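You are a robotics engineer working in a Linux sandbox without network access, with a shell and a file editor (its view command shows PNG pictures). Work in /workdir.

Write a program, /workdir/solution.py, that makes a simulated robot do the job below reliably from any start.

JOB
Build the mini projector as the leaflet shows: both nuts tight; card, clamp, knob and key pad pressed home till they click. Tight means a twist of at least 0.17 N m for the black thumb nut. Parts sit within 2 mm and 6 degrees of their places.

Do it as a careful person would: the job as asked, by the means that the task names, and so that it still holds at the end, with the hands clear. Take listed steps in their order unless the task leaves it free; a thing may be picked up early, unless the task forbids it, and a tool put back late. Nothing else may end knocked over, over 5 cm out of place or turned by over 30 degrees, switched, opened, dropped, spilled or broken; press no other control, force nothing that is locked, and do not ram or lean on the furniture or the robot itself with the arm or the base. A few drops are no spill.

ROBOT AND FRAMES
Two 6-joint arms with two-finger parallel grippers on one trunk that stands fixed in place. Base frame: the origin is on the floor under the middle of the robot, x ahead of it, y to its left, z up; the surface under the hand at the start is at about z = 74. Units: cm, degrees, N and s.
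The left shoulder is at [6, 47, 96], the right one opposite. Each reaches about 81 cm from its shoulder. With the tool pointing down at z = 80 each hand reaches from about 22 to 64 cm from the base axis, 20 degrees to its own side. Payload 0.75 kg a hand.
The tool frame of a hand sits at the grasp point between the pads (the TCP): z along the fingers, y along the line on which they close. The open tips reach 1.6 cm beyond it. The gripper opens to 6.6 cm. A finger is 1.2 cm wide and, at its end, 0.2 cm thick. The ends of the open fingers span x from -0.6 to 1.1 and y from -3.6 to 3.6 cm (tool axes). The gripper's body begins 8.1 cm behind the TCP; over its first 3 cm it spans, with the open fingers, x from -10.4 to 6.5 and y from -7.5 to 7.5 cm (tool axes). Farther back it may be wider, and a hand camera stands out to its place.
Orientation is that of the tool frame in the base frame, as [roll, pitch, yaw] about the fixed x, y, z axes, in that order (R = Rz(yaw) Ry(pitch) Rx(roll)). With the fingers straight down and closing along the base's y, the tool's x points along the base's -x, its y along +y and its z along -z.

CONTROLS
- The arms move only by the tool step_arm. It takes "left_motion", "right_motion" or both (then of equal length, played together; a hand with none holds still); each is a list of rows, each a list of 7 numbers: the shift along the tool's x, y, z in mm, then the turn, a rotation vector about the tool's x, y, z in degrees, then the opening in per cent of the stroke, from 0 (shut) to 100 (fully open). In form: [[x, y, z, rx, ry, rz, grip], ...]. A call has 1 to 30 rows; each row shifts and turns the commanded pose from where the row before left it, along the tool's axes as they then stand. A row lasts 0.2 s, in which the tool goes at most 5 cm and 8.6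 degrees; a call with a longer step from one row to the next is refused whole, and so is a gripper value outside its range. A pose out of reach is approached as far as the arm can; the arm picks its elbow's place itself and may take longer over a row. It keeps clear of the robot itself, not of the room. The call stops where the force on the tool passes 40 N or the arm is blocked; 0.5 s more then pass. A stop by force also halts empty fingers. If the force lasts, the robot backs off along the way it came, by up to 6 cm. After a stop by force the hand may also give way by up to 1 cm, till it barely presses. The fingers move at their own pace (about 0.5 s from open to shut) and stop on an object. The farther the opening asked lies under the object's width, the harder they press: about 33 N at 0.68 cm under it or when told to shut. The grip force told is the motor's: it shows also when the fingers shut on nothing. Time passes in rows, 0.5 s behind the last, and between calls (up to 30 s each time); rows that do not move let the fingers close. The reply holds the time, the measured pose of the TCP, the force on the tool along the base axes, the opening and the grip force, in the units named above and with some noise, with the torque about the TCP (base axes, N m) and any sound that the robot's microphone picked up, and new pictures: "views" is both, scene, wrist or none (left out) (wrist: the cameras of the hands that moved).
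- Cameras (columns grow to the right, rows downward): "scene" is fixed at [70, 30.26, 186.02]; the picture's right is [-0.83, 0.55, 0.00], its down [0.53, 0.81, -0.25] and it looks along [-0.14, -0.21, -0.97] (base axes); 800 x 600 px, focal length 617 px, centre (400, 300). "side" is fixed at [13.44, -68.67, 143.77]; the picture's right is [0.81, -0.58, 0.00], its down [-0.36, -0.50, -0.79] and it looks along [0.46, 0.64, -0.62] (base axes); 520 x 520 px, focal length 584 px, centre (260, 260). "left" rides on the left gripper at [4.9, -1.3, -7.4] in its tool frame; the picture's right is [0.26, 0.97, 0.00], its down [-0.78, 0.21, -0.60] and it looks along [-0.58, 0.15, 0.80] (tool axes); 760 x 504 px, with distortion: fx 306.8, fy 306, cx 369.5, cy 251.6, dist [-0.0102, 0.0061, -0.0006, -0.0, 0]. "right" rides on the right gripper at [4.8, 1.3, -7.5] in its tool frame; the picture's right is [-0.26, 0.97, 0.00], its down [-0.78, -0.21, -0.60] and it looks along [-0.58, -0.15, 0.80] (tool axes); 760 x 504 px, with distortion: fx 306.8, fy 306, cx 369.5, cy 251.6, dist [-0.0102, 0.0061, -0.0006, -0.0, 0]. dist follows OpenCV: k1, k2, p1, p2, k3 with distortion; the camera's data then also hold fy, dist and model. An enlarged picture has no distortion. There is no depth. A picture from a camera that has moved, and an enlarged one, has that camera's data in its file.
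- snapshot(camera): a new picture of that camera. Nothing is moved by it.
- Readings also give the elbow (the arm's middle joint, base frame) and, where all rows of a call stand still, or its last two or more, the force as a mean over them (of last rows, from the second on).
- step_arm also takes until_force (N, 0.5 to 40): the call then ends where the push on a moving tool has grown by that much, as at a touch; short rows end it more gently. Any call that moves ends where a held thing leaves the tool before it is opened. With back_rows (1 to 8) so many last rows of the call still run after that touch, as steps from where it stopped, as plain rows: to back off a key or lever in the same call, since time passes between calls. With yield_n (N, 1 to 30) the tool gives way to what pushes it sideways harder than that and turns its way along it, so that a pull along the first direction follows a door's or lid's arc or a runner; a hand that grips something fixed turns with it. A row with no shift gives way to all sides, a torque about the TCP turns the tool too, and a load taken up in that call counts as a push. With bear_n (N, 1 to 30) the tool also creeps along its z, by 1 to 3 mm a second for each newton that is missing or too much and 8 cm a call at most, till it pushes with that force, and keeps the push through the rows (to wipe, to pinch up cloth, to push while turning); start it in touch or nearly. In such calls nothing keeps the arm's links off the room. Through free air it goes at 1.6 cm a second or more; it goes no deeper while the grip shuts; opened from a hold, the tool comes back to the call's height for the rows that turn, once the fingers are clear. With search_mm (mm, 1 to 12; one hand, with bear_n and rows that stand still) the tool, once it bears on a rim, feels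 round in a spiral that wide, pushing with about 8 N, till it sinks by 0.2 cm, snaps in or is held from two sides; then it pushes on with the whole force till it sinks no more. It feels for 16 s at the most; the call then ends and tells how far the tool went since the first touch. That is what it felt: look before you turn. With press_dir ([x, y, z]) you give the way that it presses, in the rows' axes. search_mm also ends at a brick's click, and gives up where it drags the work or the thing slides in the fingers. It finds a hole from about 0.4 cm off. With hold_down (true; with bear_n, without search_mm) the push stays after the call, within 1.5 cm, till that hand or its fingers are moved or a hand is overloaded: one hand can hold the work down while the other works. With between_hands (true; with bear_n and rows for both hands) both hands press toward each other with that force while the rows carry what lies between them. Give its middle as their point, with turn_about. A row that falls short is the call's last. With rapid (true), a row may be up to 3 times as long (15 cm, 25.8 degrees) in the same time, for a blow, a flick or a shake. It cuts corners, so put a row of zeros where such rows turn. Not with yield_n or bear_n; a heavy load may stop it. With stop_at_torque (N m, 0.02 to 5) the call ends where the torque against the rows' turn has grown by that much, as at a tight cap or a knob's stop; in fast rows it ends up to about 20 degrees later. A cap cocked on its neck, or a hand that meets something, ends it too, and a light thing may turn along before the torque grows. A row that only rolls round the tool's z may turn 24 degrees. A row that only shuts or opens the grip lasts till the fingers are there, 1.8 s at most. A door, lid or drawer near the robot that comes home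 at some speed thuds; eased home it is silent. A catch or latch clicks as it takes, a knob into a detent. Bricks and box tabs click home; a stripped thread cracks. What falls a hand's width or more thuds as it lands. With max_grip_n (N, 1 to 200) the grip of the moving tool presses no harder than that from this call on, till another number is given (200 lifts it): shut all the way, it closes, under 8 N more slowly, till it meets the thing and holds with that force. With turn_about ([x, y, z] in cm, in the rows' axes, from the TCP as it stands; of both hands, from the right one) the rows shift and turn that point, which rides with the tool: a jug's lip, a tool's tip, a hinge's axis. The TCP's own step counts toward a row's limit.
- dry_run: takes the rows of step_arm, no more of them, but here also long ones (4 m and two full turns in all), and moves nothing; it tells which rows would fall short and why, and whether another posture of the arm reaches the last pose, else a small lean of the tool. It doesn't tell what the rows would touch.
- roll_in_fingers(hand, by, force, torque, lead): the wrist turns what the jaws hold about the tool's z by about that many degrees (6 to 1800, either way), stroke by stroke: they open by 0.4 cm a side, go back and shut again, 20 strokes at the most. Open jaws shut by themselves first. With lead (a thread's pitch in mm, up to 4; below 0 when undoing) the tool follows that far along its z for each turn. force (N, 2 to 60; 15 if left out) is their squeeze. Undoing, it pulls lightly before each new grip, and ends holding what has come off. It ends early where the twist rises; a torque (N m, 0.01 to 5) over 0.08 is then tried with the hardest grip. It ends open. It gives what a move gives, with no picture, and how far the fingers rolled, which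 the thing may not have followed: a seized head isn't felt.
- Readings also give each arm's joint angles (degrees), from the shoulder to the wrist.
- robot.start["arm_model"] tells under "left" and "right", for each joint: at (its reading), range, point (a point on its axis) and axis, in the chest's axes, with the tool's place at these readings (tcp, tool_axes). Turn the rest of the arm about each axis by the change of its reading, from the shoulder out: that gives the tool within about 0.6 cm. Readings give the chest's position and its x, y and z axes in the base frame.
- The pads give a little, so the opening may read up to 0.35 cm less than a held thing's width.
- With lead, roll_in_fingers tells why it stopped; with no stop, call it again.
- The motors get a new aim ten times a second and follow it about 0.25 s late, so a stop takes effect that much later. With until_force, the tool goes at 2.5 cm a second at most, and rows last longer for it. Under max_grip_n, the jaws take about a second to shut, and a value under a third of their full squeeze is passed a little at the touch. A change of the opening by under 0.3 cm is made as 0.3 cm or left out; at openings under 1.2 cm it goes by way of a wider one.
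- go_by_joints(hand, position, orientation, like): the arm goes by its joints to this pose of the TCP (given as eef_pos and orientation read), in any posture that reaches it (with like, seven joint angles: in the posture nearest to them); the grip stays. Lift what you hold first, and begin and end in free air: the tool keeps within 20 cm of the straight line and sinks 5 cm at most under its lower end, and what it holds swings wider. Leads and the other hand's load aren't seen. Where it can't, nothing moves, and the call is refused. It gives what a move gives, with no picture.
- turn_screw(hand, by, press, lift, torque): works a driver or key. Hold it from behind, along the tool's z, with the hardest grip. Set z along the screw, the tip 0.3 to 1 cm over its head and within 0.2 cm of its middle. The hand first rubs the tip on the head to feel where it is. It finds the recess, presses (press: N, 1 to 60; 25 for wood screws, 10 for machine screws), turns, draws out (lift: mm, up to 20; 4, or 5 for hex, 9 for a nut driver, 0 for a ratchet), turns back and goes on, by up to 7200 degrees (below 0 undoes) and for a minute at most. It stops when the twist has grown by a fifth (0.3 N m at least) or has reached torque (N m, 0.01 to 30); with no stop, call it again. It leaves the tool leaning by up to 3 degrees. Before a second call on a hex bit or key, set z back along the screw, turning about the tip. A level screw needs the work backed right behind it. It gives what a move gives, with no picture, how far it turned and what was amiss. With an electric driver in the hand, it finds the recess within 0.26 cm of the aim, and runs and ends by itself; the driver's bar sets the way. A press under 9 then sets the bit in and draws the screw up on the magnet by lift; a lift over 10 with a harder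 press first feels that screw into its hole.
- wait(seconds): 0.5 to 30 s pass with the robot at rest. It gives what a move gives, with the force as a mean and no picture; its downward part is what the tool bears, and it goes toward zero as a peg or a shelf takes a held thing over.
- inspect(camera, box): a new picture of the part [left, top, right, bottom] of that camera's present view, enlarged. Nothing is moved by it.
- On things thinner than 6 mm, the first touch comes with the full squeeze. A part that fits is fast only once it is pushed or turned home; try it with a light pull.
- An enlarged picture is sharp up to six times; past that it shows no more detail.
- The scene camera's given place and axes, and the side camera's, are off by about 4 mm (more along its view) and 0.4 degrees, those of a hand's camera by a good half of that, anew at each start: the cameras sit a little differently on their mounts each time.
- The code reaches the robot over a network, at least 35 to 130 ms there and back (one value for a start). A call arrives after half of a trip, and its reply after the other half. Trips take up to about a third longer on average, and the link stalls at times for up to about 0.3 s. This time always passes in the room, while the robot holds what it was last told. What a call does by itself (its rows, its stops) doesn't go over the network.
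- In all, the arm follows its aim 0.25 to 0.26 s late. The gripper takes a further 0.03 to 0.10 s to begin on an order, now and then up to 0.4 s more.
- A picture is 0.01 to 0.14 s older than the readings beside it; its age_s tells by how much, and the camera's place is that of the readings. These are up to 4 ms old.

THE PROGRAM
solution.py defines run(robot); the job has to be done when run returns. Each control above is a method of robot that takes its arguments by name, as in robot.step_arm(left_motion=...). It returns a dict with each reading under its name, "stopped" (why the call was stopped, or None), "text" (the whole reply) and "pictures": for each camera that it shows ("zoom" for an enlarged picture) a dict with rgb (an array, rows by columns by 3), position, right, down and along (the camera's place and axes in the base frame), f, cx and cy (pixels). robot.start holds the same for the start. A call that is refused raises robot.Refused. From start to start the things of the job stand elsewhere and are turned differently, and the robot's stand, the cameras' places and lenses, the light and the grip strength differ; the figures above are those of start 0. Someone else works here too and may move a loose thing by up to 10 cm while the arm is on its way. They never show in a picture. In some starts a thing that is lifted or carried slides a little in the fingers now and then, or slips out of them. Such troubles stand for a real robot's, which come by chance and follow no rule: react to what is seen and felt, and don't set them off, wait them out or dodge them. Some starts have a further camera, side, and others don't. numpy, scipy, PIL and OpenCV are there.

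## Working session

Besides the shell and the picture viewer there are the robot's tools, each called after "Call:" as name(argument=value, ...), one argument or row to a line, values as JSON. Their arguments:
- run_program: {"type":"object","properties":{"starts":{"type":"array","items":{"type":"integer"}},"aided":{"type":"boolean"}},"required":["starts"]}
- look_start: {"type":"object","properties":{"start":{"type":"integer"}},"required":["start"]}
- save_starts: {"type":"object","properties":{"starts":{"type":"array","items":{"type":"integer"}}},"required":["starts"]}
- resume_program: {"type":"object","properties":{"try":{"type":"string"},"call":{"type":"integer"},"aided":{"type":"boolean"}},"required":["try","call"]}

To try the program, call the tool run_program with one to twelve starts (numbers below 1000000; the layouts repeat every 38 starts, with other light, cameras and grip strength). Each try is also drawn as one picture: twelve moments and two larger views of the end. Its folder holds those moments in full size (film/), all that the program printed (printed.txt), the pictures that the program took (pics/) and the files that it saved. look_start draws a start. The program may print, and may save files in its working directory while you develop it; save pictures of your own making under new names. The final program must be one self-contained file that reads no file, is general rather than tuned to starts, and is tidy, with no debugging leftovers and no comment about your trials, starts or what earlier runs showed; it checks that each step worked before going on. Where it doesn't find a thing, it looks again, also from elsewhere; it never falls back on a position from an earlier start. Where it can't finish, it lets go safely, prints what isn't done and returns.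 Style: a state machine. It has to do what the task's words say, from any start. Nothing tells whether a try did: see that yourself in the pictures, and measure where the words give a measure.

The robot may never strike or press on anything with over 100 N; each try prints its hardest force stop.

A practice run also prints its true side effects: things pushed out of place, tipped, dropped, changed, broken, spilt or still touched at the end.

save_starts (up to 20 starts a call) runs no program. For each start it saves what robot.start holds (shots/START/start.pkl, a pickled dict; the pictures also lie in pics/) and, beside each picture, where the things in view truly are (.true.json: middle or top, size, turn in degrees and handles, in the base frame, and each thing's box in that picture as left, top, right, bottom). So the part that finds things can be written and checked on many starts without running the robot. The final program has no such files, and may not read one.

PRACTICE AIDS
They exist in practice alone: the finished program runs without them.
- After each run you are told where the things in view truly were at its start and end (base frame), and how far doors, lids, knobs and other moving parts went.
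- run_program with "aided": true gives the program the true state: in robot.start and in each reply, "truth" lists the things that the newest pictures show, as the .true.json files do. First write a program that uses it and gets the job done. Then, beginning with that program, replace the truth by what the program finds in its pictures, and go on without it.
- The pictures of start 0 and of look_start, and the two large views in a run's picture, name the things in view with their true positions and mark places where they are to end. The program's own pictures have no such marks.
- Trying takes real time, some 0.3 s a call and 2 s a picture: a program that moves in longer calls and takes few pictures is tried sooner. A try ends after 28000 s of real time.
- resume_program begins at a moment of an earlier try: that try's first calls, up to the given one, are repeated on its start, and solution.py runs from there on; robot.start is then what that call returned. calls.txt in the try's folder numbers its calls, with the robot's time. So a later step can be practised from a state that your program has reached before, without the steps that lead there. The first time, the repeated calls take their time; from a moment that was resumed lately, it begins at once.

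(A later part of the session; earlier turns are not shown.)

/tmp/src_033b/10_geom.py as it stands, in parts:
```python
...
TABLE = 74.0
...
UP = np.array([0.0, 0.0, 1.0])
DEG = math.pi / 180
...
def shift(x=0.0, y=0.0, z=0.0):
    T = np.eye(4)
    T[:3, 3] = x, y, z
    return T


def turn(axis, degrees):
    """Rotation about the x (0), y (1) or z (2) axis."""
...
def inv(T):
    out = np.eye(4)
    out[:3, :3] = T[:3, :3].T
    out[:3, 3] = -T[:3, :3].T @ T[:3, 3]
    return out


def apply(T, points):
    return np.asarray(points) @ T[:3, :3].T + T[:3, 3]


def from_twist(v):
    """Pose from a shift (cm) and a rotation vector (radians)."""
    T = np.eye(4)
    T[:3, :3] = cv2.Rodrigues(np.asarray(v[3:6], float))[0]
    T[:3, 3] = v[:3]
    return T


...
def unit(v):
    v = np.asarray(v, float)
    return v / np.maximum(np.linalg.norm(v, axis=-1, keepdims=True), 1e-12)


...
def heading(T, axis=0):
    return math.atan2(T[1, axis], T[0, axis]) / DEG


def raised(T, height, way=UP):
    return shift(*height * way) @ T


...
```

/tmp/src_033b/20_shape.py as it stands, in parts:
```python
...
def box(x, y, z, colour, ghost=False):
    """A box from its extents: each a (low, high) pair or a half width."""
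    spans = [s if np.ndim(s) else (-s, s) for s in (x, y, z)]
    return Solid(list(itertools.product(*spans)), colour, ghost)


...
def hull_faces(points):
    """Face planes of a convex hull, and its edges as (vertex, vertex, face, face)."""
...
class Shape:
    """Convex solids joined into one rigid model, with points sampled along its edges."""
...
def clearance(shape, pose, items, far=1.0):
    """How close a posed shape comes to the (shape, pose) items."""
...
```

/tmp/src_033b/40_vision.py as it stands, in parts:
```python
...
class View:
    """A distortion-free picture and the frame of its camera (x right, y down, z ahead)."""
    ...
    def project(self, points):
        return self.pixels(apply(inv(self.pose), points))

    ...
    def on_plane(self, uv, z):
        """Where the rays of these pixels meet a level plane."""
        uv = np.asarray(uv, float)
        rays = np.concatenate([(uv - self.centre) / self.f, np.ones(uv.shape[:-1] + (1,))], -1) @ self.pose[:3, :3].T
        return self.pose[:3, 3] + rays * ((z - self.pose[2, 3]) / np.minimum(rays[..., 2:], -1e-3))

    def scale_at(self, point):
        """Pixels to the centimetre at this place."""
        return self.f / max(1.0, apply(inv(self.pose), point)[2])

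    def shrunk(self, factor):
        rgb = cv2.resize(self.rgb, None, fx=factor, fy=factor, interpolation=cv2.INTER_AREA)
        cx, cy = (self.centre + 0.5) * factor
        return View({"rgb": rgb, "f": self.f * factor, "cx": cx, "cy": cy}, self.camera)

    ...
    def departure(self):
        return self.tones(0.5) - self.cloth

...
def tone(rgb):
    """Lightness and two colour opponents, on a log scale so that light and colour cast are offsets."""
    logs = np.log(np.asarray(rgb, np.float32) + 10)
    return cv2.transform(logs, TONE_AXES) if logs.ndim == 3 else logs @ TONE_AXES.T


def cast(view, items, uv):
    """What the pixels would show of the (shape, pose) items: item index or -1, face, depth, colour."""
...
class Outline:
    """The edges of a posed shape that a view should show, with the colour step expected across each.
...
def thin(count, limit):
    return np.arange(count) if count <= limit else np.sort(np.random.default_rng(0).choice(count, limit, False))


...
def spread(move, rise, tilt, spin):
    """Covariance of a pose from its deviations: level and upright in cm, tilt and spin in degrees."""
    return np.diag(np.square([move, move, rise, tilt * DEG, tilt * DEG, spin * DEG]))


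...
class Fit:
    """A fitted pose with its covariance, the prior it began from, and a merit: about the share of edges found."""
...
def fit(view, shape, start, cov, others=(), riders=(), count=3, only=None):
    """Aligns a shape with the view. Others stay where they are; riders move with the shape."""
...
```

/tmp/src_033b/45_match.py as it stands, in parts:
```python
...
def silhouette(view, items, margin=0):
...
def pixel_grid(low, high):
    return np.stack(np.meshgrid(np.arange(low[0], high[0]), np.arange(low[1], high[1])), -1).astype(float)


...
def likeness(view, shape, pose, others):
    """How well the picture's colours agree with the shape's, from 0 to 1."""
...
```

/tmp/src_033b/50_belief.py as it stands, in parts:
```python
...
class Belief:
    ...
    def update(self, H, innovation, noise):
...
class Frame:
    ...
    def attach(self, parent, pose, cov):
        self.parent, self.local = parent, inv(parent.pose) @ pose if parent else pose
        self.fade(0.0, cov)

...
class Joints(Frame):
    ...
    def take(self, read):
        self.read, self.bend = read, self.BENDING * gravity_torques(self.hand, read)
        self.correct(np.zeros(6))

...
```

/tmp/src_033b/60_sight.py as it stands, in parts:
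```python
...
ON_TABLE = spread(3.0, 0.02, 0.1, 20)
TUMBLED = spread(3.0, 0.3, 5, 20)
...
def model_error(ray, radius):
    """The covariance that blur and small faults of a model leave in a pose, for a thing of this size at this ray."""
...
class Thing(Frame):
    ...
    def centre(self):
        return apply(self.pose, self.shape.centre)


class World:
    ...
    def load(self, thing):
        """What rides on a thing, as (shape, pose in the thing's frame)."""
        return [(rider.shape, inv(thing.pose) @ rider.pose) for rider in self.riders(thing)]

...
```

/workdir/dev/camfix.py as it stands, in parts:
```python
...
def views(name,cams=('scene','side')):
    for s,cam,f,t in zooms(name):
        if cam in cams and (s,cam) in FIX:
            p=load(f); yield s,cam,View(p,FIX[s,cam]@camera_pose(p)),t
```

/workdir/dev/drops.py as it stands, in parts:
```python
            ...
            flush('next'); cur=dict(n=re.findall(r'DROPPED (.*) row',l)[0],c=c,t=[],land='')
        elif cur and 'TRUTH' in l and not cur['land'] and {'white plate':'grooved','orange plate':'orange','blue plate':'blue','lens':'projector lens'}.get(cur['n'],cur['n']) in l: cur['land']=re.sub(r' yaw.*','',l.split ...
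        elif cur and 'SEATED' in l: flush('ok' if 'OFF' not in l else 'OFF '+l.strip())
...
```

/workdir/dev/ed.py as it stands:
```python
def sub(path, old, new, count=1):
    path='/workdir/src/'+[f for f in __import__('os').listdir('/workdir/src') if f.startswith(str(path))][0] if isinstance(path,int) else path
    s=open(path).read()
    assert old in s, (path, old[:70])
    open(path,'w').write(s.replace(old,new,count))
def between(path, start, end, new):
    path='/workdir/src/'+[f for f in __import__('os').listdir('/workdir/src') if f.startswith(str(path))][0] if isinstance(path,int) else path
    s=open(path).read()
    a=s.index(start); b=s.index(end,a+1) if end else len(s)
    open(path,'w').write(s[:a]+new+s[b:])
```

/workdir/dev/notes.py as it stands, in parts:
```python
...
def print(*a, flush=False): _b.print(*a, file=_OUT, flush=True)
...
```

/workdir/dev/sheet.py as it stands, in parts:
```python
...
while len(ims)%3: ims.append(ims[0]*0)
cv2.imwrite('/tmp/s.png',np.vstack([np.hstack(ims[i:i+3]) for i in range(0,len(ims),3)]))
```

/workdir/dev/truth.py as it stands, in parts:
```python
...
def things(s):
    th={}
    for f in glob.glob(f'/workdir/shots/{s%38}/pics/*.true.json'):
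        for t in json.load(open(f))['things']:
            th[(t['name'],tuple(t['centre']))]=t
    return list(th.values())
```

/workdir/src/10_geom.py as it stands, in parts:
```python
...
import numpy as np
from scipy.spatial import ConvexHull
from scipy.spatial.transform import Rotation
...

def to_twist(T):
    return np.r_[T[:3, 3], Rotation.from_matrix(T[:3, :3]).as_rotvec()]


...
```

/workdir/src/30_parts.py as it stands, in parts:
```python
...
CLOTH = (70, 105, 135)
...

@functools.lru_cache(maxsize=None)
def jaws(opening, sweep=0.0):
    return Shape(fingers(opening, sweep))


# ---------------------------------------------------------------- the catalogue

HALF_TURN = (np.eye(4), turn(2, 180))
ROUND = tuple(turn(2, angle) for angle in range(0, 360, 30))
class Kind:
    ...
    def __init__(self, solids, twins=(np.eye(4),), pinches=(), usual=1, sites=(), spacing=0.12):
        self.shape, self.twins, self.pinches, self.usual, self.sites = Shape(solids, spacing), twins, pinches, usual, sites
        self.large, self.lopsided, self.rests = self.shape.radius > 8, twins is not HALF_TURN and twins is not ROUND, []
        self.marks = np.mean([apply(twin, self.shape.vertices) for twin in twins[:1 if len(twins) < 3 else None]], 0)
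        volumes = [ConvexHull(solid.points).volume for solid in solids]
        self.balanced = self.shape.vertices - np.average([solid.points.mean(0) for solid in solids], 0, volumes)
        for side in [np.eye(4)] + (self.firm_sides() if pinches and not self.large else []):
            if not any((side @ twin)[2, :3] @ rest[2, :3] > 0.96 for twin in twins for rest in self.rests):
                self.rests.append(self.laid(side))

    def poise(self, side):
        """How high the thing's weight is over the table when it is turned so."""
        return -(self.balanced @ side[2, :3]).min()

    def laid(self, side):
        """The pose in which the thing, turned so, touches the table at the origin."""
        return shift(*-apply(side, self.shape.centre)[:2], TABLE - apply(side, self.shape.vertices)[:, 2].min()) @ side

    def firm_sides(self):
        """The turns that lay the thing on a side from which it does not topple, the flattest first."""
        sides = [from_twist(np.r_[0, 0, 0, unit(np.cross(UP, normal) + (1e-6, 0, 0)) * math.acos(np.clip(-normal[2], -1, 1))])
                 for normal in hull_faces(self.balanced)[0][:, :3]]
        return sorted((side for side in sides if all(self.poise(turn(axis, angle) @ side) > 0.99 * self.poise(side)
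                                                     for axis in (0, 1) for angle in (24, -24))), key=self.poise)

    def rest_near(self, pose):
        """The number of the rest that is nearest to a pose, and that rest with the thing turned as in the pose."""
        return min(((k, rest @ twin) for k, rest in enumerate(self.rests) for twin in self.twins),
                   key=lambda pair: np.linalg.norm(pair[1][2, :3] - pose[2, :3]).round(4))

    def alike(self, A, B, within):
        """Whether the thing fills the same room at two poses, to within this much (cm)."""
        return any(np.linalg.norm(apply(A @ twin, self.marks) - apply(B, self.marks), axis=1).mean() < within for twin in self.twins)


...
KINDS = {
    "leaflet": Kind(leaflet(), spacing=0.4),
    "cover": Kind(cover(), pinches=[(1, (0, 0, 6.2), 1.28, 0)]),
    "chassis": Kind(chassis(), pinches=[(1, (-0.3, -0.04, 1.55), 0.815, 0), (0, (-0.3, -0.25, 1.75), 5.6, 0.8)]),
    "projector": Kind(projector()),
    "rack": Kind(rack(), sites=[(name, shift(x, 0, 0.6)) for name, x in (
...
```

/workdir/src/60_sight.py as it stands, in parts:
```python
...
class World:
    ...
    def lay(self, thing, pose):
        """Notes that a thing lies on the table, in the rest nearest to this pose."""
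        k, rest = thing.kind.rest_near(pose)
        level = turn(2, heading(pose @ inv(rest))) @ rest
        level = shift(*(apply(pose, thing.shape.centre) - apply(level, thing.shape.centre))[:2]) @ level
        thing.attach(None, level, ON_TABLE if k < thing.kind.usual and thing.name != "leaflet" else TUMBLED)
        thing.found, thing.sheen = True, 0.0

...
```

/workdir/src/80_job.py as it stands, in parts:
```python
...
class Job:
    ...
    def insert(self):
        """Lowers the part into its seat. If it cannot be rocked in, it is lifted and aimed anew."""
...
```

```bash
cd /workdir; du -sh runs/035_start*/pics runs/035_start*/views.pkl | tr '\n' ' '; df -h /workdir | tail -1; ls runs/035_start2/pics | sed -n 200,206p; cat dev/lib.py; python - <<'E'
import pickle
V=pickle.load(open('/workdir/runs/035_start2/views.pkl','rb'))
r=[v for v in V if 'rivals' in v]; print(len(V),len(r)); print(r[0]['truth'][0]); print([n for n,_ in r[0]['others']])
E
```

```text
579M	runs/035_start0/pics 615M	runs/035_start14/pics 571M	runs/035_start18/pics 531M	runs/035_start2/pics 717M	runs/035_start21/pics 852M	runs/035_start26/pics 992M	runs/035_start5/pics 287M	runs/035_start9/pics 38M	runs/035_start0/views.pkl 25M	runs/035_start14/views.pkl 41M	runs/035_start18/views.pkl 20M	runs/035_start2/views.pkl 20M	runs/035_start21/views.pkl 24M	runs/035_start26/views.pkl 15M	runs/035_start5/views.pkl 28M	runs/035_start9/views.pkl /dev/vda        252G   12G   70G  15% /
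1087_zoom.png
1088_zoom.json
1088_zoom.png
1089_zoom.json
1089_zoom.png
1092_zoom.json
1092_zoom.png
import glob as _g
for _f in sorted(_g.glob('/workdir/src/[0-9]*.py')):
    exec(compile(open(_f).read(),_f,'exec'),globals())
317 49
{'name': 'projector chassis', 'centre': [44.9, 6.0, 77.5], 'size': [19.0, 12.4, 7.1], 'yaw': -93.0, 'tilt': 0, 'foot_top_z': [74.0, 81.1]}
['PLATFORM', 'leaflet', 'cover', 'chassis', 'rack', 'stand', 'cradle', 'board', 'speaker', 'card', 'funnel', 'lamp', 'orange plate', 'white plate', 'blue plate', 'mirror', 'fan', 'clamp', 'nut', 'keypad', 'knob', 'white plate', 'nut', ('jaws', np.float64(6.6)), 'PALM', ('jaws', np.float64(6.6)), 'PALM', 'UPPER_LINK', 'FORE_LINK']
```

```bash
cd /workdir; cat > src/46_hunt.py <<'E'


# ---------------------------------------------------------------- finding a part that may lie anyhow and on anything

HEADINGS = 16
TABLE_TOP = (Shape([box(150, 150, (-5, 0), CLOTH, True)], 100), shift(z=TABLE))


def edge_levels(tones):
    """How clearly each pixel shows an edge across each heading."""
    du, dv = (cv2.Sobel(tones, cv2.CV_32F, 1 - k, k, scale=1 / 8) for k in (0, 1))
    energy = (du ** 2 + dv ** 2).sum(2) + 1e-9
    angles = np.arange(HEADINGS) * 2 * math.pi / HEADINGS
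    return np.array([energy / (energy + 0.05 ** 2) * (((math.cos(a) * du + math.sin(a) * dv) ** 2).sum(2) / energy) ** 4 for a in angles])


def novel_edges(view, others, paints):
    """For each paint and heading, where a patch of that paint ends in an edge that the known things do not account for."""
    grid, block = pixel_grid((0, 0), view.size), np.ones((3, 3), np.uint8)
    drawing = tone(cast(view, others, grid.reshape(-1, 2))[3]).reshape(grid.shape[:2] + (3,))
    tones, maps = view.departure + tone(CLOTH), []
    for k, (seen, known) in enumerate(zip(edge_levels(tones), edge_levels(cv2.GaussianBlur(drawing, (0, 0), 0.6)))):
        inward = -1.3 * np.array([math.cos(2 * math.pi * k / HEADINGS), math.sin(2 * math.pi * k / HEADINGS)])
        inside = cv2.remap(tones, (grid + inward).astype(np.float32), None, cv2.INTER_LINEAR, borderMode=cv2.BORDER_REPLICATE)
        novel = seen * (1 - 0.75 * cv2.dilate(known, block))
        for paint in paints:
            alike = np.exp(-(((inside - tone(0.8 * paint)) / (1.2, 0.35, 0.35)) ** 2).sum(2))
            maps.append(cv2.GaussianBlur(cv2.dilate((novel * (0.3 + 0.7 * alike)).astype(np.float32), block), (0, 0), 0.7))
    return np.array(maps).reshape(HEADINGS, len(paints), *grid.shape[:2])


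def aspects(kind, count=110):
    """Turns that show a kind from all sides along +z, leaving out those that its twins repeat."""
    k, found = np.arange(count) + 0.5, []
    for tilt, spin in zip(np.arccos(1 - 2 * k / count) / DEG, 137.508 * k):
        side = turn(1, tilt) @ turn(2, spin)
        if not any((side @ twin)[2, :3] @ other[2, :3] > 0.975 for twin in kind.twins for other in found):
            found.append(side)
    return found


def sightings(view, kind, others, centre, reach, count):
    """The poses, within reach (cm) of a place, whose outlines best match the view's unexplained edges."""
    shape, eye = kind.shape, view.pose[:3, 3]
    view = view.shrunk(min(1.0, np.clip(20 / shape.radius, 5.5, 12) / view.scale_at(centre)))
    paints, paint_of = np.unique(shape.colours, axis=0, return_inverse=True)
    pad, middle = int(1.6 * shape.radius * view.scale_at(centre)), view.project(centre)
    maps = np.pad(novel_edges(view, others, paints), ((0, 0), (0, 0), (pad, pad), (pad, pad)), constant_values=0.15)
    places = pixel_grid((0, 0), view.size)[::2, ::2].reshape(-1, 2).astype(int)
    places = places[np.linalg.norm(places - middle, axis=1) < reach * view.scale_at(centre)]
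    cells, found = (places[:, 1] + pad) * maps.shape[3] + places[:, 0] + pad, []

    def facing(point):
        ray = unit(point - eye)
        return shift(*point) @ from_twist(np.r_[0, 0, 0, unit(np.cross(UP, ray) + (1e-9, 0, 0)) * math.acos(ray[2])])

    ahead = facing(centre)
    for side in aspects(kind) if len(places) else ():
        side = side @ shift(*-shape.centre)
        edges = Outline(view, shape, ahead @ side, [], 2000)
        pick = thin(len(edges.uv), 70)
        flip = np.where(cast(view, [(shape, ahead @ side)], edges.uv[pick] - 1.3 * edges.normal[pick])[0] == 0, 1, -1)[:, None]
        normal = edges.normal[pick] * flip
        paint = paint_of.ravel()[cast(view, [(shape, ahead @ side)], edges.uv[pick] - 1.3 * normal)[1]]
        for angle in range(0, 360, 15) if len(pick) > 10 else ():
            u, v = np.clip(view.project(apply(ahead @ turn(2, angle) @ side, shape.samples[edges.index[pick]])) - middle, -pad, pad - 1).round().astype(int).T
            way = np.round((np.arctan2(normal[:, 1], normal[:, 0]) / DEG + angle) / 360 * HEADINGS).astype(int) % HEADINGS
            offsets = ((way * len(paints) + paint) * maps.shape[2] + v) * maps.shape[3] + u
            scores = edges.weight[pick] @ maps.ravel().take(offsets[:, None] + cells) / edges.weight[pick].sum()
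            found.append(((scores.max() - 0.15) * len(edges.uv) ** 0.4, places[scores.argmax()], turn(2, angle) @ side))
    poses = []
    for score, uv, side in sorted(found, key=lambda entry: -entry[0])[:8 * count]:
        pose = facing(view.on_plane(uv, centre[2])) @ side
        if len(poses) < count and not any(kind.alike(pose, other, 0.25 * shape.radius) for other in poses):
            poses.append(pose)
    return poses


def landed(shape, pose, eye, others):
    """The pose moved along the eye's ray to where the shape first is clear of the table and of the other things."""
    ray = unit(eye - apply(pose, shape.centre))
    pose = raised(pose, (TABLE - 0.15 - apply(pose, shape.vertices)[:, 2].min()) / ray[2], ray)
    for _ in range(25):
        if clearance(shape, pose, others, 0) > -0.2:
            break
        pose = raised(pose, 0.35, ray)
    return pose
E
cat > dev/hl.py <<'E'
# harness: saved hand views as View objects
from lib import *
import pickle,types,time,sys,glob
TN = dict(chassis='chassis', lamp='lamp', funnel='funnel', fan='fan', board='board', speaker='speaker', lens='projector lens', card='card', clamp='clamp', nut='nut', mirror='mirror')
TN.update({'white plate': 'grooved', 'orange plate': 'orange', 'blue plate': 'blue'})
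def shape_of(r): return jaws(float(r[1])) if isinstance(r,tuple) else KINDS[r].shape if r in KINDS else globals()[r]
def mk(e):
    v=View(dict(rgb=cv2.imdecode(e['jpg'],1),f=e['f'],cx=e['centre'][0]+.5,cy=e['centre'][1]+.5),types.SimpleNamespace(pose=e['camera']))
    return v,[(shape_of(r),T) for r,T in e['others']]
def draw(v,shape,pose,others,tag,size=(380,252)):
    im=(255*(v.rgb/255.)**.7).astype(np.uint8)
    if pose is not None:
        for u in Outline(v,shape,pose,others,900).uv: cv2.circle(im,(int(u[0]),int(u[1])),1,(255,0,0) if 'card' not in tag else (0,255,255),-1)
    im=cv2.resize(im,size,interpolation=cv2.INTER_AREA); cv2.putText(im,tag,(3,14),0,.5,(255,255,0),1); return im
def sheet(ims,n=4,f='/tmp/s.png'):
    ims=list(ims)
    while len(ims)%n: ims.append(ims[0]*0)
    cv2.imwrite(f,np.vstack([np.hstack(ims[i:i+n]) for i in range(0,len(ims),n)])[...,::-1])
E
cat > dev/mkpairs.py <<'E'
# pairs of examine views (distinct situations) -> data/pairs.pkl
from hl import *
P=[]
for f in sorted(x for r in sys.argv[1:] for x in glob.glob('/workdir/runs/%s_start*/views.pkl'%r)):
    V=[v for v in pickle.load(open(f,'rb')) if 'rivals' in v]; seen=[]
    for a,b in zip(V,V[1:]):
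        if b['n']==a['n']+1 and a['name']==b['name'] and a['name'] in TN and b['call']-a['call']<4:
            c=apply(a['pose'],KINDS[a['name']].shape.centre)
            t=min([x for x in a['truth'] if TN[a['name']] in x['name']],key=lambda x:np.linalg.norm(x['centre']-c),default=None)
            if t and np.linalg.norm(t['centre']-c)<6 and (t['name'],t['centre']) not in seen:
                seen.append((t['name'],t['centre'])); P.append((f.split('/')[3],a,b,t))
print(len(P)); pickle.dump(P,open('/workdir/data/pairs.pkl','wb'))
import collections; print(collections.Counter(p[1]['name'] for p in P))
bad=[p for p in P if np.linalg.norm(apply(p[2]['fit'],KINDS[p[1]['name']].shape.centre)-p[3]['centre'])>.8 or abs(math.acos(np.clip(p[2]['fit'][2,2],-1,1))/DEG-p[3]['tilt'])>15]
print(len(bad),'bad')
E
cd dev; export OMP_NUM_THREADS=1 OPENBLAS_NUM_THREADS=1; python mkpairs.py 035
```

```text
140
Counter({'speaker': 21, 'card': 20, 'white plate': 20, 'orange plate': 12, 'lens': 11, 'lamp': 11, 'fan': 11, 'funnel': 9, 'mirror': 7, 'board': 6, 'blue plate': 6, 'clamp': 5, 'nut': 1})
31 bad
```

```bash
cd /workdir; cat >> src/46_hunt.py <<'E'


def rating(view, shape, found, others):
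    """How far a fit can be believed: by its edges, its colours, and by its neither floating nor sinking into anything."""
    room = clearance(shape, found.pose, others + [TABLE_TOP], 2.0)
    return found.merit * (0.6 + 0.4 * likeness(view, shape, found.pose, others)) / math.hypot(1, max(0.0, abs(room) - 0.25) / 0.5)


def suspects(view, kind, others, centre, reach, count=20):
    """The ways in which a part may lie within reach (cm) of a place, as (rating, fit), the best first."""
    shape, eye, found = kind.shape, view.pose[:3, 3], []
    for pose in sightings(view, kind, others, centre, reach, count):
        pose = landed(shape, pose, eye, others)
        ray = np.r_[unit(apply(pose, shape.centre) - eye), 0, 0, 0]
        tried = fit(view, shape, pose, spread(0.2, 0.2, 8, 8) + 0.3 * np.outer(ray, ray), others, count=1)
        found += [(rating(view, shape, tried, others), tried)] if tried.merit > 0.1 else []
    return sorted(found, key=lambda pair: -pair[0])


def cross_check(looks, shape, found):
    """A fit from the first of two looks (view, other things), improved in both; and its rating in both."""
    ratings = []
    for (view, others), (earlier, _) in zip(looks[::-1], looks):
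        prior = 2 * found.cov + model_error(apply(found.pose, shape.centre) - earlier.pose[:3, 3], shape.radius) + spread(0.12, 0.12, 2, 2)
        found = fit(view, shape, found.pose, prior, others, count=2)
        if found.cov is None:
            return 0.0, found
        ratings.append(rating(view, shape, found, others))
    return np.mean(ratings), found
E
cat > dev/t_hunt.py <<'E'
from hl import *
P=pickle.load(open('/workdir/data/pairs.pkl','rb')); sel=eval(sys.argv[1]); R={}
def err(kind,T,t):
    tilt=math.acos(np.clip(T[2,2],-1,1))/DEG; d=abs(tilt-t['tilt'])
    if kind.twins is HALF_TURN and kind not in (KINDS['card'],KINDS['speaker'],KINDS['clamp']): d=min(d,abs(180-tilt-t['tilt']))
    if kind is KINDS['fan']: d=abs(abs(T[2,0])-(t['centre'][2]<74.8))*90*(t['tilt']%90==0)
    return np.linalg.norm(apply(T,kind.shape.centre)-t['centre']),0 if kind is KINDS['lens'] else d
t0=time.time()
for i in sel:
    run,a,b,t=P[i]; kind=KINDS[a['name']]; shape=kind.shape; looks=[mk(a),mk(b)]; c=apply(a['pose'],shape.centre); c[2]=TABLE+1.5
    c=looks[0][0].on_plane(looks[0][0].size/2,TABLE+1.5); res=[]
    for L in (looks,looks[::-1]):
        S=suspects(L[0][0],kind,L[0][1],c,4.5)
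        res+=[cross_check(L,shape,f)+(r,k) for k,(r,f) in enumerate(S[:5])]
    res.sort(key=lambda x:-x[0]); R[i]=res
    e=err(kind,res[0][1].pose,t) if res else (9,9); old=err(kind,b['fit'],t)
    good=[(round(x[0],2),x[3]) for x in res if err(kind,x[1].pose,t)[0]<.7 and err(kind,x[1].pose,t)[1]<15]
    if e[0]>.7 or e[1]>15 or res[0][0]<.27 or len(sys.argv)>2: print(i,run[4:],a['name'],'z%.1f t%d'%(t['centre'][2],t['tilt']),'best %.2f err %.1f %.0f'%(res[0][0] if res else 0,*e),'old %.1f %.0f'%old,'good',good[:2],flush=True)
pickle.dump({i:[(x[0],x[1].pose) for x in r] for i,r in R.items()},open('/tmp/hunt%d.pkl'%(list(sel)[0]%2),'wb')); print('%.1f s each'%((time.time()-t0)/len(R)))
E
cd dev; export OMP_NUM_THREADS=1 OPENBLAS_NUM_THREADS=1; (python t_hunt.py "range(0,140,2)" > /tmp/p0.txt 2>&1 &  python t_hunt.py "range(1,140,2)" > /tmp/p1.txt 2>&1; wait); sort -n /tmp/p0.txt /tmp/p1.txt | sed 's/np.float64//g; s/start//'
```

```text
0 0 lens z75.8 t0 best 0.44 err 0.9 0 old 0.8 0 good []
6.3 s each
6.3 s each
31 14 lens z75.8 t0 best 0.42 err 0.8 0 old 0.8 0 good [((0.21), 3), ((0.21), 3)]
44 18 lens z75.8 t0 best 0.45 err 1.0 0 old 1.0 0 good []
46 18 fan z74.6 t90 best 0.20 err 0.9 22 old 0.5 0 good []
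47 18 speaker z75.1 t90 best 0.35 err 0.6 88 old 0.6 88 good [((0.32), 1), ((0.32), 0)]
49 18 speaker z75.1 t90 best 0.36 err 0.5 88 old 0.5 88 good []
51 18 speaker z75.1 t90 best 0.36 err 0.6 86 old 0.5 86 good [((0.34), 4), ((0.33), 2)]
57 18 speaker z75.5 t90 best 0.31 err 0.3 19 old 0.3 1 good [((0.27), 0), ((0.25), 2)]
76 2 lens z75.8 t0 best 0.37 err 0.9 0 old 0.9 0 good []
90 21 orange plate z75.3 t117 best 0.54 err 0.7 1 old 0.7 0 good [((0.54), 3), ((0.54), 1)]
91 21 orange plate z76.2 t180 best 0.61 err 0.7 0 old 0.7 0 good [((0.6), 1), ((0.6), 0)]
92 21 white plate z76.2 t0 best 0.58 err 1.1 89 old 0.7 0 good [((0.51), 1), ((0.51), 2)]
95 26 speaker z75.1 t90 best 0.23 err 0.8 60 old 0.7 5 good [((0.22), 4)]
96 26 speaker z75.1 t90 best 0.29 err 0.6 84 old 0.5 89 good [((0.2), 4)]
109 26 fan z75.3 t90 best 0.47 err 0.3 84 old 0.3 84 good []
116 5 card z75.1 t90 best 0.36 err 0.9 5 old 0.9 79 good []
129 9 lamp z76.2 t0 best 0.50 err 0.7 2 old 0.7 0 good [((0.49), 4), ((0.45), 1)]
132 9 white plate z74.3 t90 best 0.78 err 0.8 0 old 0.7 0 good []
133 9 white plate z74.3 t90 best 0.79 err 0.8 0 old 0.8 0 good []
134 9 blue plate z78.1 t0 best 0.44 err 0.8 2 old 0.7 4 good [((0.33), 1)]
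```

```bash
cd /workdir/dev; cat > v_hunt.py <<'E'
from hl import *
P=pickle.load(open('/workdir/data/pairs.pkl','rb')); R={**pickle.load(open('/tmp/hunt0.pkl','rb')),**pickle.load(open('/tmp/hunt1.pkl','rb'))}; ims=[]
for i in eval(sys.argv[1]):
    run,a,b,t=P[i]
    for e in (a,b):
        v,o=mk(e); ims.append(draw(v,KINDS[a['name']].shape,R[i][0][1] if R[i] else None,o,'%d %s %.2f'%(i,a['name'],R[i][0][0] if R[i] else 0)))
sheet(ims)
E
python v_hunt.py "[46,47,49,57,92,95,96,109]"
```

```text
(no output)
```

View /tmp/s.png

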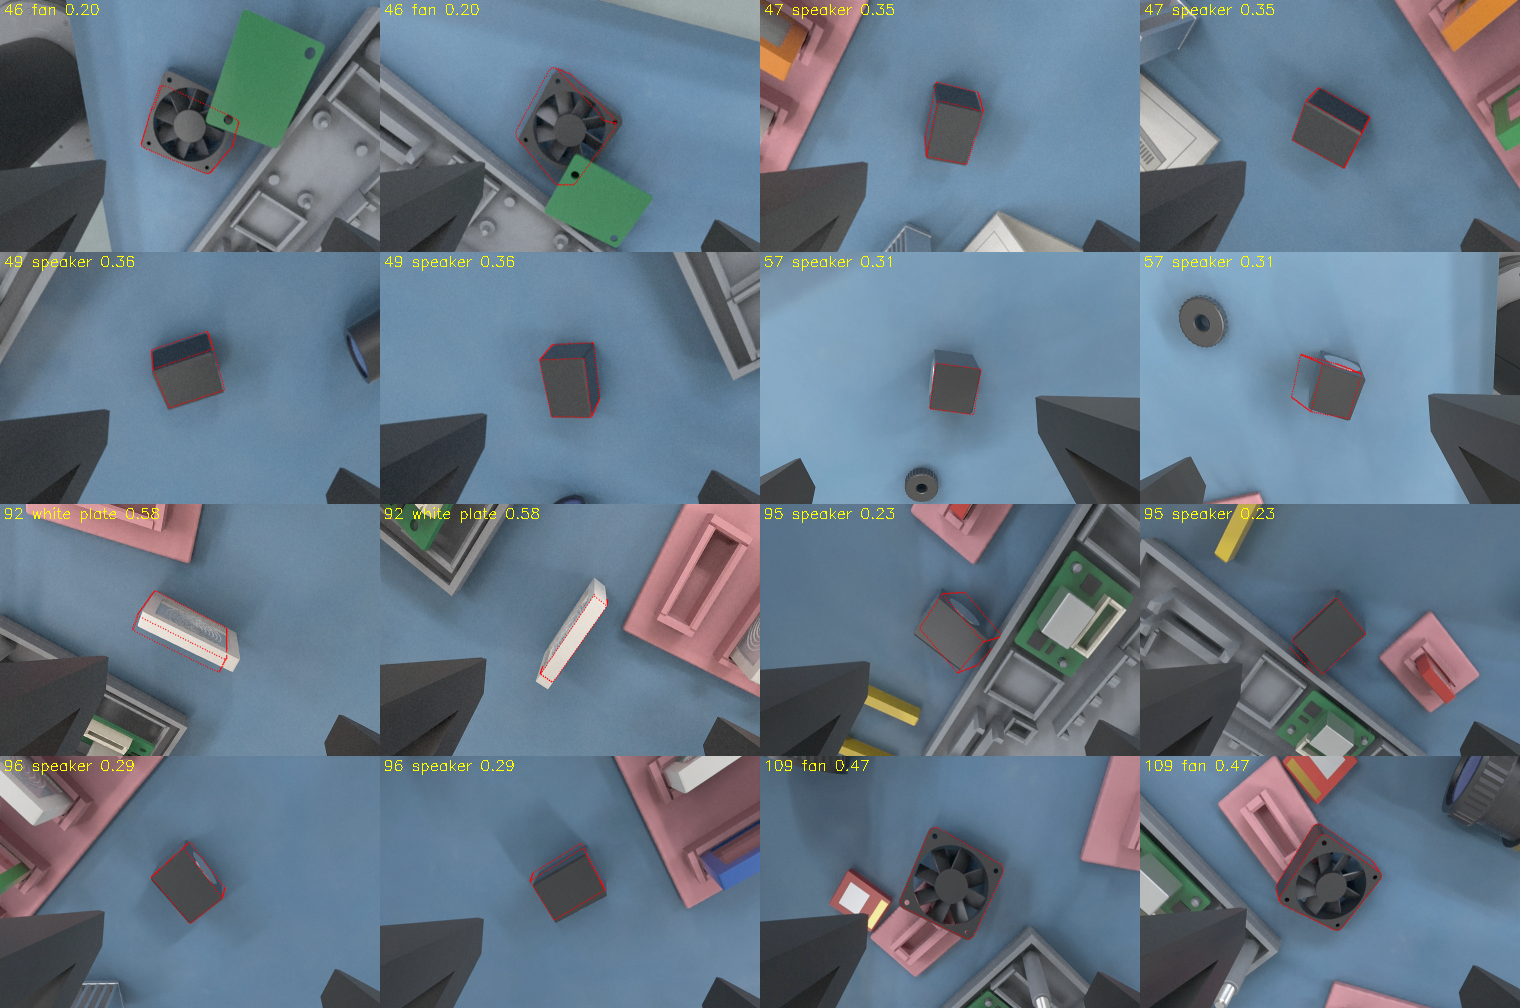

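```bash
cd /workdir/dev; export OMP_NUM_THREADS=1 OPENBLAS_NUM_THREADS=1; python - <<'E'
from ed import *
between(46,'def rating(','','''def rating(view, shape, found, others):
    """How far a fit can be believed: by its edges and colours, by nothing odd showing just round it,
    and by its neither floating nor sinking into anything."""
    room = clearance(shape, found.pose, others + [TABLE_TOP], 2.0)
    width = int(0.12 * view.scale_at(apply(found.pose, shape.centre))) + 1
    rows, columns = np.nonzero(silhouette(view, [(shape, found.pose)], 4 * width) & ~silhouette(view, [(shape, found.pose)], width))
    rows, columns = np.array([rows, columns])[:, thin(len(rows), 500)]
    bare = cast(view, others, np.c_[columns, rows].astype(float))[0] < 0
    spill = (bare & (np.linalg.norm(view.departure[rows, columns, 1:], axis=1) > 0.19)).sum() / max(1, len(bare))
    colours = likeness(view, shape, found.pose, others)
    return found.merit * (0.6 + 0.4 * colours) * (1 - min(0.3, 2 * spill)) / math.hypot(1, max(0.0, abs(room) - 0.25) / 0.5)


def suspects(view, kind, others, centre, reach, count=20):
    """The ways in which a part may lie within reach (cm) of a place, as (rating, fit), the best first."""
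    shape, eye, found = kind.shape, view.pose[:3, 3], []
    for pose in sightings(view, kind, others, centre, reach, count):
        pose = landed(shape, pose, eye, others)
        ray = np.r_[unit(apply(pose, shape.centre) - eye), 0, 0, 0]
        tried = fit(view, shape, pose, spread(0.2, 0.2, 8, 8) + 0.3 * np.outer(ray, ray), others, count=1)
        found += [(rating(view, shape, tried, others), tried)] if tried.merit > 0.1 else []
    return distinct(kind, found)


def distinct(kind, rated):
    """The (rating, fit) pairs that do not look like a better one, the best first."""
    kept = []
    for value, found in sorted(rated, key=lambda pair: -pair[0]):
        if value > 0 and not any(kind.alike(found.pose @ guise, other.pose, 0.4) for _, other in kept for guise in kind.guises):
            kept.append((value, found))
    return kept


def cross_check(looks, shape, found):
    """A fit improved in each of several looks (view, other things) in turn, and its rating in them all."""
    ratings, depth = [], 0.5
    for view, others in looks * 2:
        prior = 2 * found.cov + spread(0.1, max(0.1, depth), 2, 2)
        found, depth = fit(view, shape, found.pose, prior, others, count=2), depth / 2
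        if found.cov is None:
            return 0.0, found
        ratings.append(rating(view, shape, found, others))
    return np.mean(ratings[len(looks):]), found
''')
sub(46,'''for twin in kind.twins for other in found)''','''for twin in [*kind.twins, *kind.guises] for other in found)''')
sub(46,'''leaving out those that its twins repeat''','''leaving out those that look like another''')
sub(46,'''if len(poses) < count and not any(kind.alike(pose, other, 0.25 * shape.radius) for other in poses):''','''if len(poses) < count and not any(kind.alike(pose @ guise, other, 0.25 * shape.radius) for other in poses for guise in kind.guises):''')
sub(30,'''        volumes = [ConvexHull''','''        self.guises = self.same_looks() if self.lopsided is False and twins is HALF_TURN else [np.eye(4)]
        volumes = [ConvexHull''')
sub(30,'''self.same_looks() if self.lopsided is False and twins is HALF_TURN else''','''self.same_looks() if twins is HALF_TURN else''')
sub(30,'''    def poise(self, side):''','''    def same_looks(self):
        """The quarter turns about its middle after which the thing looks as before."""
        shape = self.shape
        colours = np.repeat([solid.colour for solid in shape.solids], np.diff(shape.vertex_start), axis=0)
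        tree = KDTree(np.c_[shape.vertices, colours])
        turns = [shift(*shape.centre) @ from_twist(np.r_[0, 0, 0, spin]) @ shift(*-shape.centre) for spin in Rotation.create_group("O").as_rotvec()]
        return [T for T in turns if tree.query(np.c_[apply(T, shape.vertices), colours])[0].max() < 0.05]

    def poise(self, side):''')
sub(10,'from scipy.spatial import ConvexHull','from scipy.spatial import ConvexHull, KDTree')
sub('t_hunt.py','''        res+=[cross_check(L,shape,f)+(r,k) for k,(r,f) in enumerate(S[:5])]
    res.sort(key=lambda x:-x[0]); R[i]=res''','''        res+=[cross_check(looks,shape,f) for k,(r,f) in enumerate(S[:4])]
    res=distinct(kind,res); R[i]=res; M.append((res[0][0],res[0][0]-(res[1][0] if len(res)>1 else 0),a['name']))''')
sub('t_hunt.py','''good=[(round(x[0],2),x[3]) for x in res if err(kind,x[1].pose,t)[0]<.7 and''','''good=[(round(x[0],2),k) for k,x in enumerate(res) if err(kind,x[1].pose,t)[0]<1.05 and''')
sub('t_hunt.py','e[0]>.7 or','e[0]>1.05 or')
sub('t_hunt.py','R={}','R={}; M=[]')
sub('t_hunt.py',"print('%.1f s each'","print('999 close:',[(n,'%.2f'%m) for r,m,n in M if m<.05]); print('%.1f s each'")
E
python -c "
from lib import *
print({n:len(k.guises) for n,k in KINDS.items()})"; (python t_hunt.py "range(0,140,2)" > /tmp/p0.txt 2>&1 &  python t_hunt.py "range(1,140,2)" > /tmp/p1.txt 2>&1; wait); sort -n /tmp/p0.txt /tmp/p1.txt | sed 's/np.float64//g; s/start//' | tr -d "'"
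```

```text
{'leaflet': 1, 'cover': 1, 'chassis': 1, 'projector': 1, 'rack': 1, 'stand': 2, 'cradle': 1, 'board': 1, 'speaker': 2, 'card': 2, 'funnel': 1, 'lamp': 1, 'orange plate': 4, 'white plate': 4, 'blue plate': 4, 'mirror': 4, 'fan': 8, 'lens': 1, 'clamp': 2, 'nut': 1, 'keypad': 2, 'knob': 1}
7.6 s each
7.6 s each
46 18 fan z74.6 t90 best 0.19 err 0.5 0 old 0.5 0 good [((0.19), 0), ((0.09), 5)]
47 18 speaker z75.1 t90 best 0.35 err 0.6 88 old 0.6 88 good [((0.32), 1), ((0.21), 2)]
49 18 speaker z75.1 t90 best 0.36 err 0.5 88 old 0.5 88 good [((0.2), 4)]
51 18 speaker z75.1 t90 best 0.34 err 0.5 86 old 0.5 86 good [((0.33), 1)]
57 18 speaker z75.5 t90 best 0.31 err 0.3 23 old 0.3 1 good [((0.29), 1), ((0.27), 2)]
71 18 fan z74.6 t90 best 0.26 err 0.7 1 old 0.7 1 good [((0.26), 0), ((0.16), 2)]
95 26 speaker z75.1 t90 best 0.22 err 0.8 60 old 0.7 5 good [((0.11), 6), ((0.09), 7)]
96 26 speaker z75.1 t90 best 0.27 err 0.6 83 old 0.5 89 good [((0.13), 2), ((0.06), 4)]
109 26 fan z75.3 t90 best 0.45 err 0.3 84 old 0.3 84 good []
999 close: [(lamp, 0.02), (speaker, 0.03), (speaker, 0.01), (speaker, 0.02), (speaker, 0.01), (speaker, 0.01), (speaker, 0.02), (lamp, 0.01), (speaker, 0.01)]
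999 close: [(lamp, 0.04), (fan, 0.04), (speaker, 0.03), (speaker, 0.03), (speaker, 0.03), (speaker, 0.00), (speaker, 0.02), (mirror, 0.02)]
```

```bash
cd /workdir/dev; export OMP_NUM_THREADS=1 OPENBLAS_NUM_THREADS=1; cat > /tmp/t.py <<'E'
import sys; sys.path.insert(0,'/workdir/dev')
from hl import *
P=pickle.load(open('/workdir/data/pairs.pkl','rb')); R={**pickle.load(open('/tmp/hunt0.pkl','rb')),**pickle.load(open('/tmp/hunt1.pkl','rb'))}; ims=[]
k=KINDS['speaker']; s=k.shape
turns=[shift(*s.centre) @ from_twist(np.r_[0,0,0,w]) @ shift(*-s.centre) for w in Rotation.create_group("O").as_rotvec()]
turns=[T for T in turns if np.abs(np.abs(T[:3,:3])@(s.high-s.low)-(s.high-s.low)).max()<.3]
for i,p in enumerate(P):
    if p[1]['name']!='speaker': continue
    looks=[mk(p[1]),mk(p[2])]; out=[]
    for T in turns:
        r,f=cross_check(looks,s,Fit(R[i][0][1]@T,spread(.1,.1,3,3))); out.append((r,f))
    out=distinct(k,out)
    print(i,p[3]['tilt'],p[3]['centre'][2],' '.join('%.2f:t%.0f'%(r,math.acos(np.clip(f.pose[2,2],-1,1))/DEG) for r,f in out))
    if i in (57,95,96):
        for v,o in looks: ims.append(draw(v,s,None,o,str(i),(760,504))[110:400,220:560])
sheet(ims,3)
E
python /tmp/t.py
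```

```text
2 0 75.1 0.51:t4 0.36:t175 0.27:t89 0.22:t101 0.19:t103
47 90 75.1 0.35:t178 0.32:t87 0.26:t94 0.23:t2
48 180 75.1 0.38:t178 0.31:t91 0.26:t2 0.25:t91
49 90 75.1 0.36:t178 0.29:t88 0.23:t2 0.21:t93
50 180 75.1 0.34:t178 0.33:t88 0.25:t93 0.24:t4
51 90 75.1 0.36:t176 0.33:t87 0.23:t94 0.22:t4
52 90 75.5 0.35:t75 0.27:t97 0.20:t81 0.16:t100 0.16:t106
53 90 75.5 0.34:t87 0.29:t93 0.28:t91 0.23:t89
54 90 75.5 0.38:t92 0.30:t86 0.28:t88 0.23:t93
55 90 75.5 0.29:t85 0.28:t95 0.26:t92 0.21:t93
56 90 75.5 0.29:t85 0.25:t91 0.24:t95 0.18:t89
57 90 75.5 0.29:t80 0.29:t113 0.25:t102 0.23:t72 0.19:t111
58 90 75.5 0.33:t95 0.29:t85 0.25:t92 0.24:t79 0.20:t92 0.17:t88
59 90 75.5 0.27:t94 0.26:t91 0.24:t91 0.22:t85 0.16:t88
60 90 75.5 0.33:t95 0.26:t85 0.21:t92 0.18:t89
61 90 75.5 0.31:t95 0.28:t85 0.26:t91 0.22:t89
86 0 75.1 0.46:t7 0.28:t180 0.24:t97 0.23:t76 0.19:t87
95 90 75.1 0.23:t150 0.22:t88 0.22:t156 0.21:t100 0.20:t94 0.14:t28
96 90 75.1 0.30:t171 0.27:t92 0.25:t86 0.18:t7
97 0 75.1 0.37:t1 0.25:t175 0.23:t89 0.22:t91
124 0 75.1 0.47:t3 0.33:t177 0.23:t88 0.15:t103
```

View /tmp/s.png

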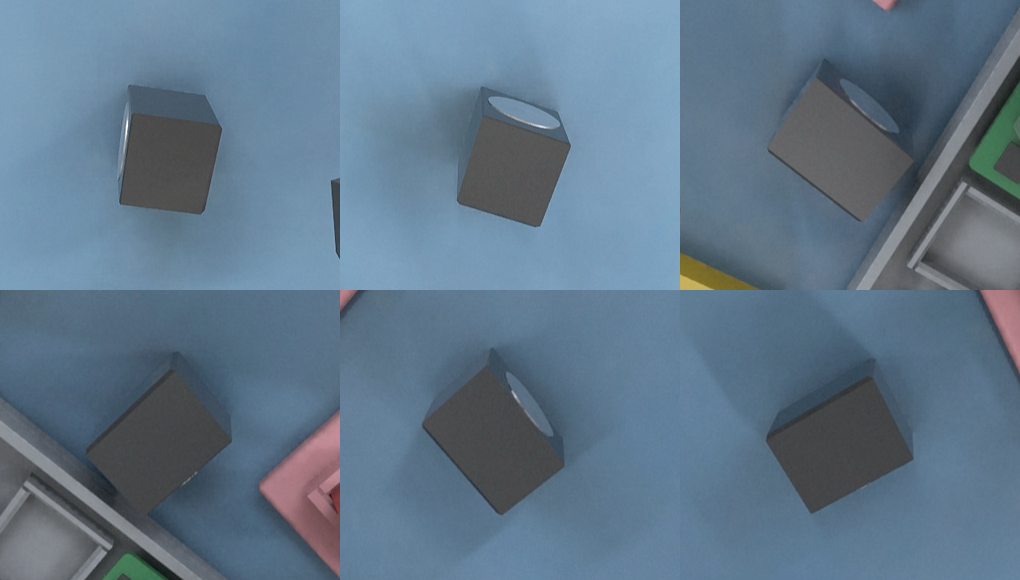

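```bash
cd /workdir/dev; export OMP_NUM_THREADS=1 OPENBLAS_NUM_THREADS=1; python - <<'E'
from ed import *
between(46,'def suspects(','def distinct(','''def suspects(view, kind, others, centre, reach, count=20):
    """The ways in which a part may lie within reach (cm) of a place, as (rating, fit), the best first.
    With nothing near enough to prop it up, it lies flat on the table."""
    shape, eye, found = kind.shape, view.pose[:3, 3], []
    for pose in sightings(view, kind, others, centre, reach, count):
        pose = landed(shape, pose, eye, others)
        propped = clearance(shape, pose, others, 0.5) < 0.5
        if not propped:
            pose = landed(shape, kind.levelled(pose), eye, [])
        ray = np.r_[unit(apply(pose, shape.centre) - eye), 0, 0, 0]
        depth = (0.3 if propped else 0.03) * np.outer(ray, ray)
        tried = fit(view, shape, pose, spread(0.2, 0.2, 8 if propped else 1, 8) + depth, others, count=1)
        if tried.merit > 0.1:
            tried.cov = tried.cov + depth
            found.append((rating(view, shape, tried, others), tried))
    return distinct(kind, found)


''')
between(46,'def cross_check(','','''def cross_check(looks, shape, found):
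    """A fit improved in each of several looks (view, other things) in turn, and its rating in them all."""
    ratings = []
    for view, others in looks * 2:
        found = fit(view, shape, found.pose, 1.5 * found.cov + spread(0.1, 0.1, 1, 2), others, count=2)
        if found.cov is None:
            return 0.0, found
        ratings.append(rating(view, shape, found, others))
    return np.mean(ratings[len(looks):]), found
''')
sub(46,'TABLE - 0.15 - apply','TABLE - apply')
sub(30,'''    def alike(self''','''    def levelled(self, pose):
        """A pose tipped about the thing's middle into the nearest rest."""
        rest = self.rest_near(pose)[1]
        level = turn(2, heading(pose @ inv(rest))) @ rest
        return shift(*apply(pose, self.shape.centre) - apply(level, self.shape.centre)) @ level

    def alike(self''')
sub(60,'''        k, rest = thing.kind.rest_near(pose)
        level = turn(2, heading(pose @ inv(rest))) @ rest
        level = shift(*(apply(pose, thing.shape.centre) - apply(level, thing.shape.centre))[:2]) @ level
        thing.attach(None, level, ON_TABLE if k < thing.kind.usual and thing.name != "leaflet" else TUMBLED)
''','''        level, usual = thing.kind.levelled(pose), thing.kind.rest_near(pose)[0] < thing.kind.usual
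        level = raised(level, TABLE - apply(level, thing.shape.vertices)[:, 2].min())
        thing.attach(None, level, ON_TABLE if usual and thing.name != "leaflet" else TUMBLED)
''')
sub('t_hunt.py',"res[0][0]-(res[1][0] if len(res)>1 else 0)","1-(res[1][0] if len(res)>1 else 0)/res[0][0]")
sub('t_hunt.py',"if m<.05","if m<.22")
E
(python t_hunt.py "range(0,140,2)" > /tmp/p0.txt 2>&1 &  python t_hunt.py "range(1,140,2)" > /tmp/p1.txt 2>&1; wait); sort -n /tmp/p0.txt /tmp/p1.txt | sed 's/np.float64//g; s/start//' | tr -d "'"; python -c "
from lib import *
print(KINDS['leaflet'].shape.vertices[:,2].min(), KINDS['leaflet'].rests[0][2,3])"
```

```text
7.8 s each
8.0 s each
24 0 orange plate z76.2 t0 best 0.07 err 1.8 88 old 0.2 0 good []
30 0 mirror z76.2 t0 best 0.06 err 3.3 87 old 0.3 2 good []
37 14 white plate z76.5 t90 best 0.12 err 3.0 10 old 1.4 90 good []
41 14 mirror z76.2 t0 best 0.12 err 1.3 47 old 0.4 1 good []
46 18 fan z74.6 t90 best 0.20 err 0.5 0 old 0.5 0 good [((0.2), 0)]
47 18 speaker z75.1 t90 best 0.35 err 0.6 88 old 0.6 88 good [((0.29), 1), ((0.27), 2)]
49 18 speaker z75.1 t90 best 0.35 err 0.5 88 old 0.5 88 good [((0.27), 1), ((0.24), 2)]
51 18 speaker z75.1 t90 best 0.34 err 0.5 88 old 0.5 86 good [((0.33), 1), ((0.21), 3)]
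52 18 speaker z75.5 t90 best 0.34 err 0.7 82 old 0.6 8 good [((0.23), 1), ((0.22), 2)]
69 18 fan z74.6 t90 best 0.20 err 0.8 0 old 0.6 1 good [((0.2), 0)]
71 18 fan z74.6 t90 best 0.22 err 0.7 1 old 0.7 1 good [((0.22), 0)]
91 21 orange plate z76.2 t180 best 0.08 err 1.8 89 old 0.7 0 good []
95 26 speaker z75.1 t90 best 0.23 err 0.7 61 old 0.7 5 good [((0.17), 3), ((0.15), 5)]
109 26 fan z75.3 t90 best 0.45 err 0.3 84 old 0.3 84 good []
110 26 mirror z76.2 t0 best 0.14 err 2.6 86 old 4.3 90 good []
999 close: [(lamp, 0.19), (orange plate, 0.08), (mirror, 0.00), (speaker, 0.10), (speaker, 0.14), (speaker, 0.15), (speaker, 0.13), (lamp, 0.15), (speaker, 0.20), (white plate, 0.10), (speaker, 0.06), (funnel, 0.02)]
999 close: [(lamp, 0.19), (white plate, 0.07), (mirror, 0.14), (speaker, 0.15), (speaker, 0.04), (speaker, 0.07), (speaker, 0.16), (speaker, 0.14), (speaker, 0.01), (speaker, 0.12), (lamp, 0.18), (fan, 0.16), (lamp, 0.10), (orange plate, 0.17), (speaker, 0.01), (lamp, 0.12), (card, 0.22), (funnel, 0.22)]
-0.07725571123650812 74.0772557112365
```

```bash
cd /workdir/dev; export OMP_NUM_THREADS=1 OPENBLAS_NUM_THREADS=1; python - <<'E'
from ed import *
between(30,'    def levelled(self','    def alike(self','''    def levelled(self, pose):
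        """A pose tipped about the thing's middle onto the nearest side on which it can stand, however precariously."""
        up, centre = self.rest_near(pose)[1][2, :3], apply(pose, self.shape.centre)
        if up @ pose[2, :3] < 0.92:
            up = max((side[2, :3] for side in self.firm_sides(5)), key=lambda up: up @ pose[2, :3])
        return shift(*centre) @ swing(pose[:3, :3] @ up, UP) @ shift(*-centre) @ pose

''')
between(30,'    def firm_sides(self','    def rest_near','''    @functools.lru_cache(maxsize=None)
    def firm_sides(self, tip):
        """The turns that lay the thing on a side from which it does not topple when tipped by so many degrees, the flattest first."""
        sides = [swing(normal, -UP) for normal in hull_faces(self.balanced)[0][:, :3]]
        return sorted((side for side in sides if all(self.poise(turn(axis, angle) @ side) > 0.99 * self.poise(side)
                                                     for axis in (0, 1) for angle in (tip, -tip))), key=self.poise)

''')
sub(30,'self.firm_sides() if','self.firm_sides(24) if')
sub(10,'''def to_twist(T):''','''def swing(a, b):
    """The shortest turn that takes one unit vector to another."""
    return from_twist(np.r_[0, 0, 0, unit(np.cross(a, b) + (1e-6, 0, 0)) * math.acos(np.clip(a @ b, -1, 1))])


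def to_twist(T):''')
sub(46,'''        ray = unit(point - eye)
        return shift(*point) @ from_twist(np.r_[0, 0, 0, unit(np.cross(UP, ray) + (1e-9, 0, 0)) * math.acos(ray[2])])
''','''        return shift(*point) @ swing(UP, unit(point - eye))
''')
E
grep -n "swing" ../src/*.py | grep -v "^../src/80\|^../src/10" | cut -c1-140; python -c "
from lib import *
for n,k in KINDS.items():
    if k.pinches and not k.large: print(n,len(k.rests),len(k.firm_sides(5)),len(k.firm_sides(8)),len(k.firm_sides(12)),end='; ')"
```

```text
../src/30_parts.py:233:        sides = [swing(normal, -UP) for normal in hull_faces(self.balanced)[0][:, :3]]
../src/30_parts.py:247:        return shift(*centre) @ swing(pose[:3, :3] @ up, UP) @ shift(*-centre) @ pose
../src/46_hunt.py:54:        return shift(*point) @ swing(UP, unit(point - eye))
../src/55_arm.py:198:            swing = np.array([0, 0, 0, math.cos(k), math.sin(k), math.sin(1.4 * k)])
../src/55_arm.py:200:            aims.append(forward(self.hand, q + share * swing * reach))
../src/70_plan.py:72:    swing = np.cross(axis, (0, np.sign(axis[1]), 0))
../src/70_plan.py:73:    swing = unit(swing) * math.asin(min(1.0, np.linalg.norm(swing))) * share
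../src/70_plan.py:74:    return shift(*middle * (1, 0, 1)) @ from_twist(np.r_[0, 0, 0, swing]) @ shift(*-middle) @ local
board 6 6 7 7; speaker 4 6 10 22; card 4 12 14 18; funnel 8 14 14 14; lamp 6 19 19 19; orange plate 2 30 30 30; white plate 2 30 30 30; blue plate 2 30 30 30; mirror 2 30 30 30; fan 4 6 6 6; lens 3 146 146 166; clamp 4 6 6 6; nut 3 114 114 114; keypad 4 6 6 10; knob 3 30 30 30; 
```

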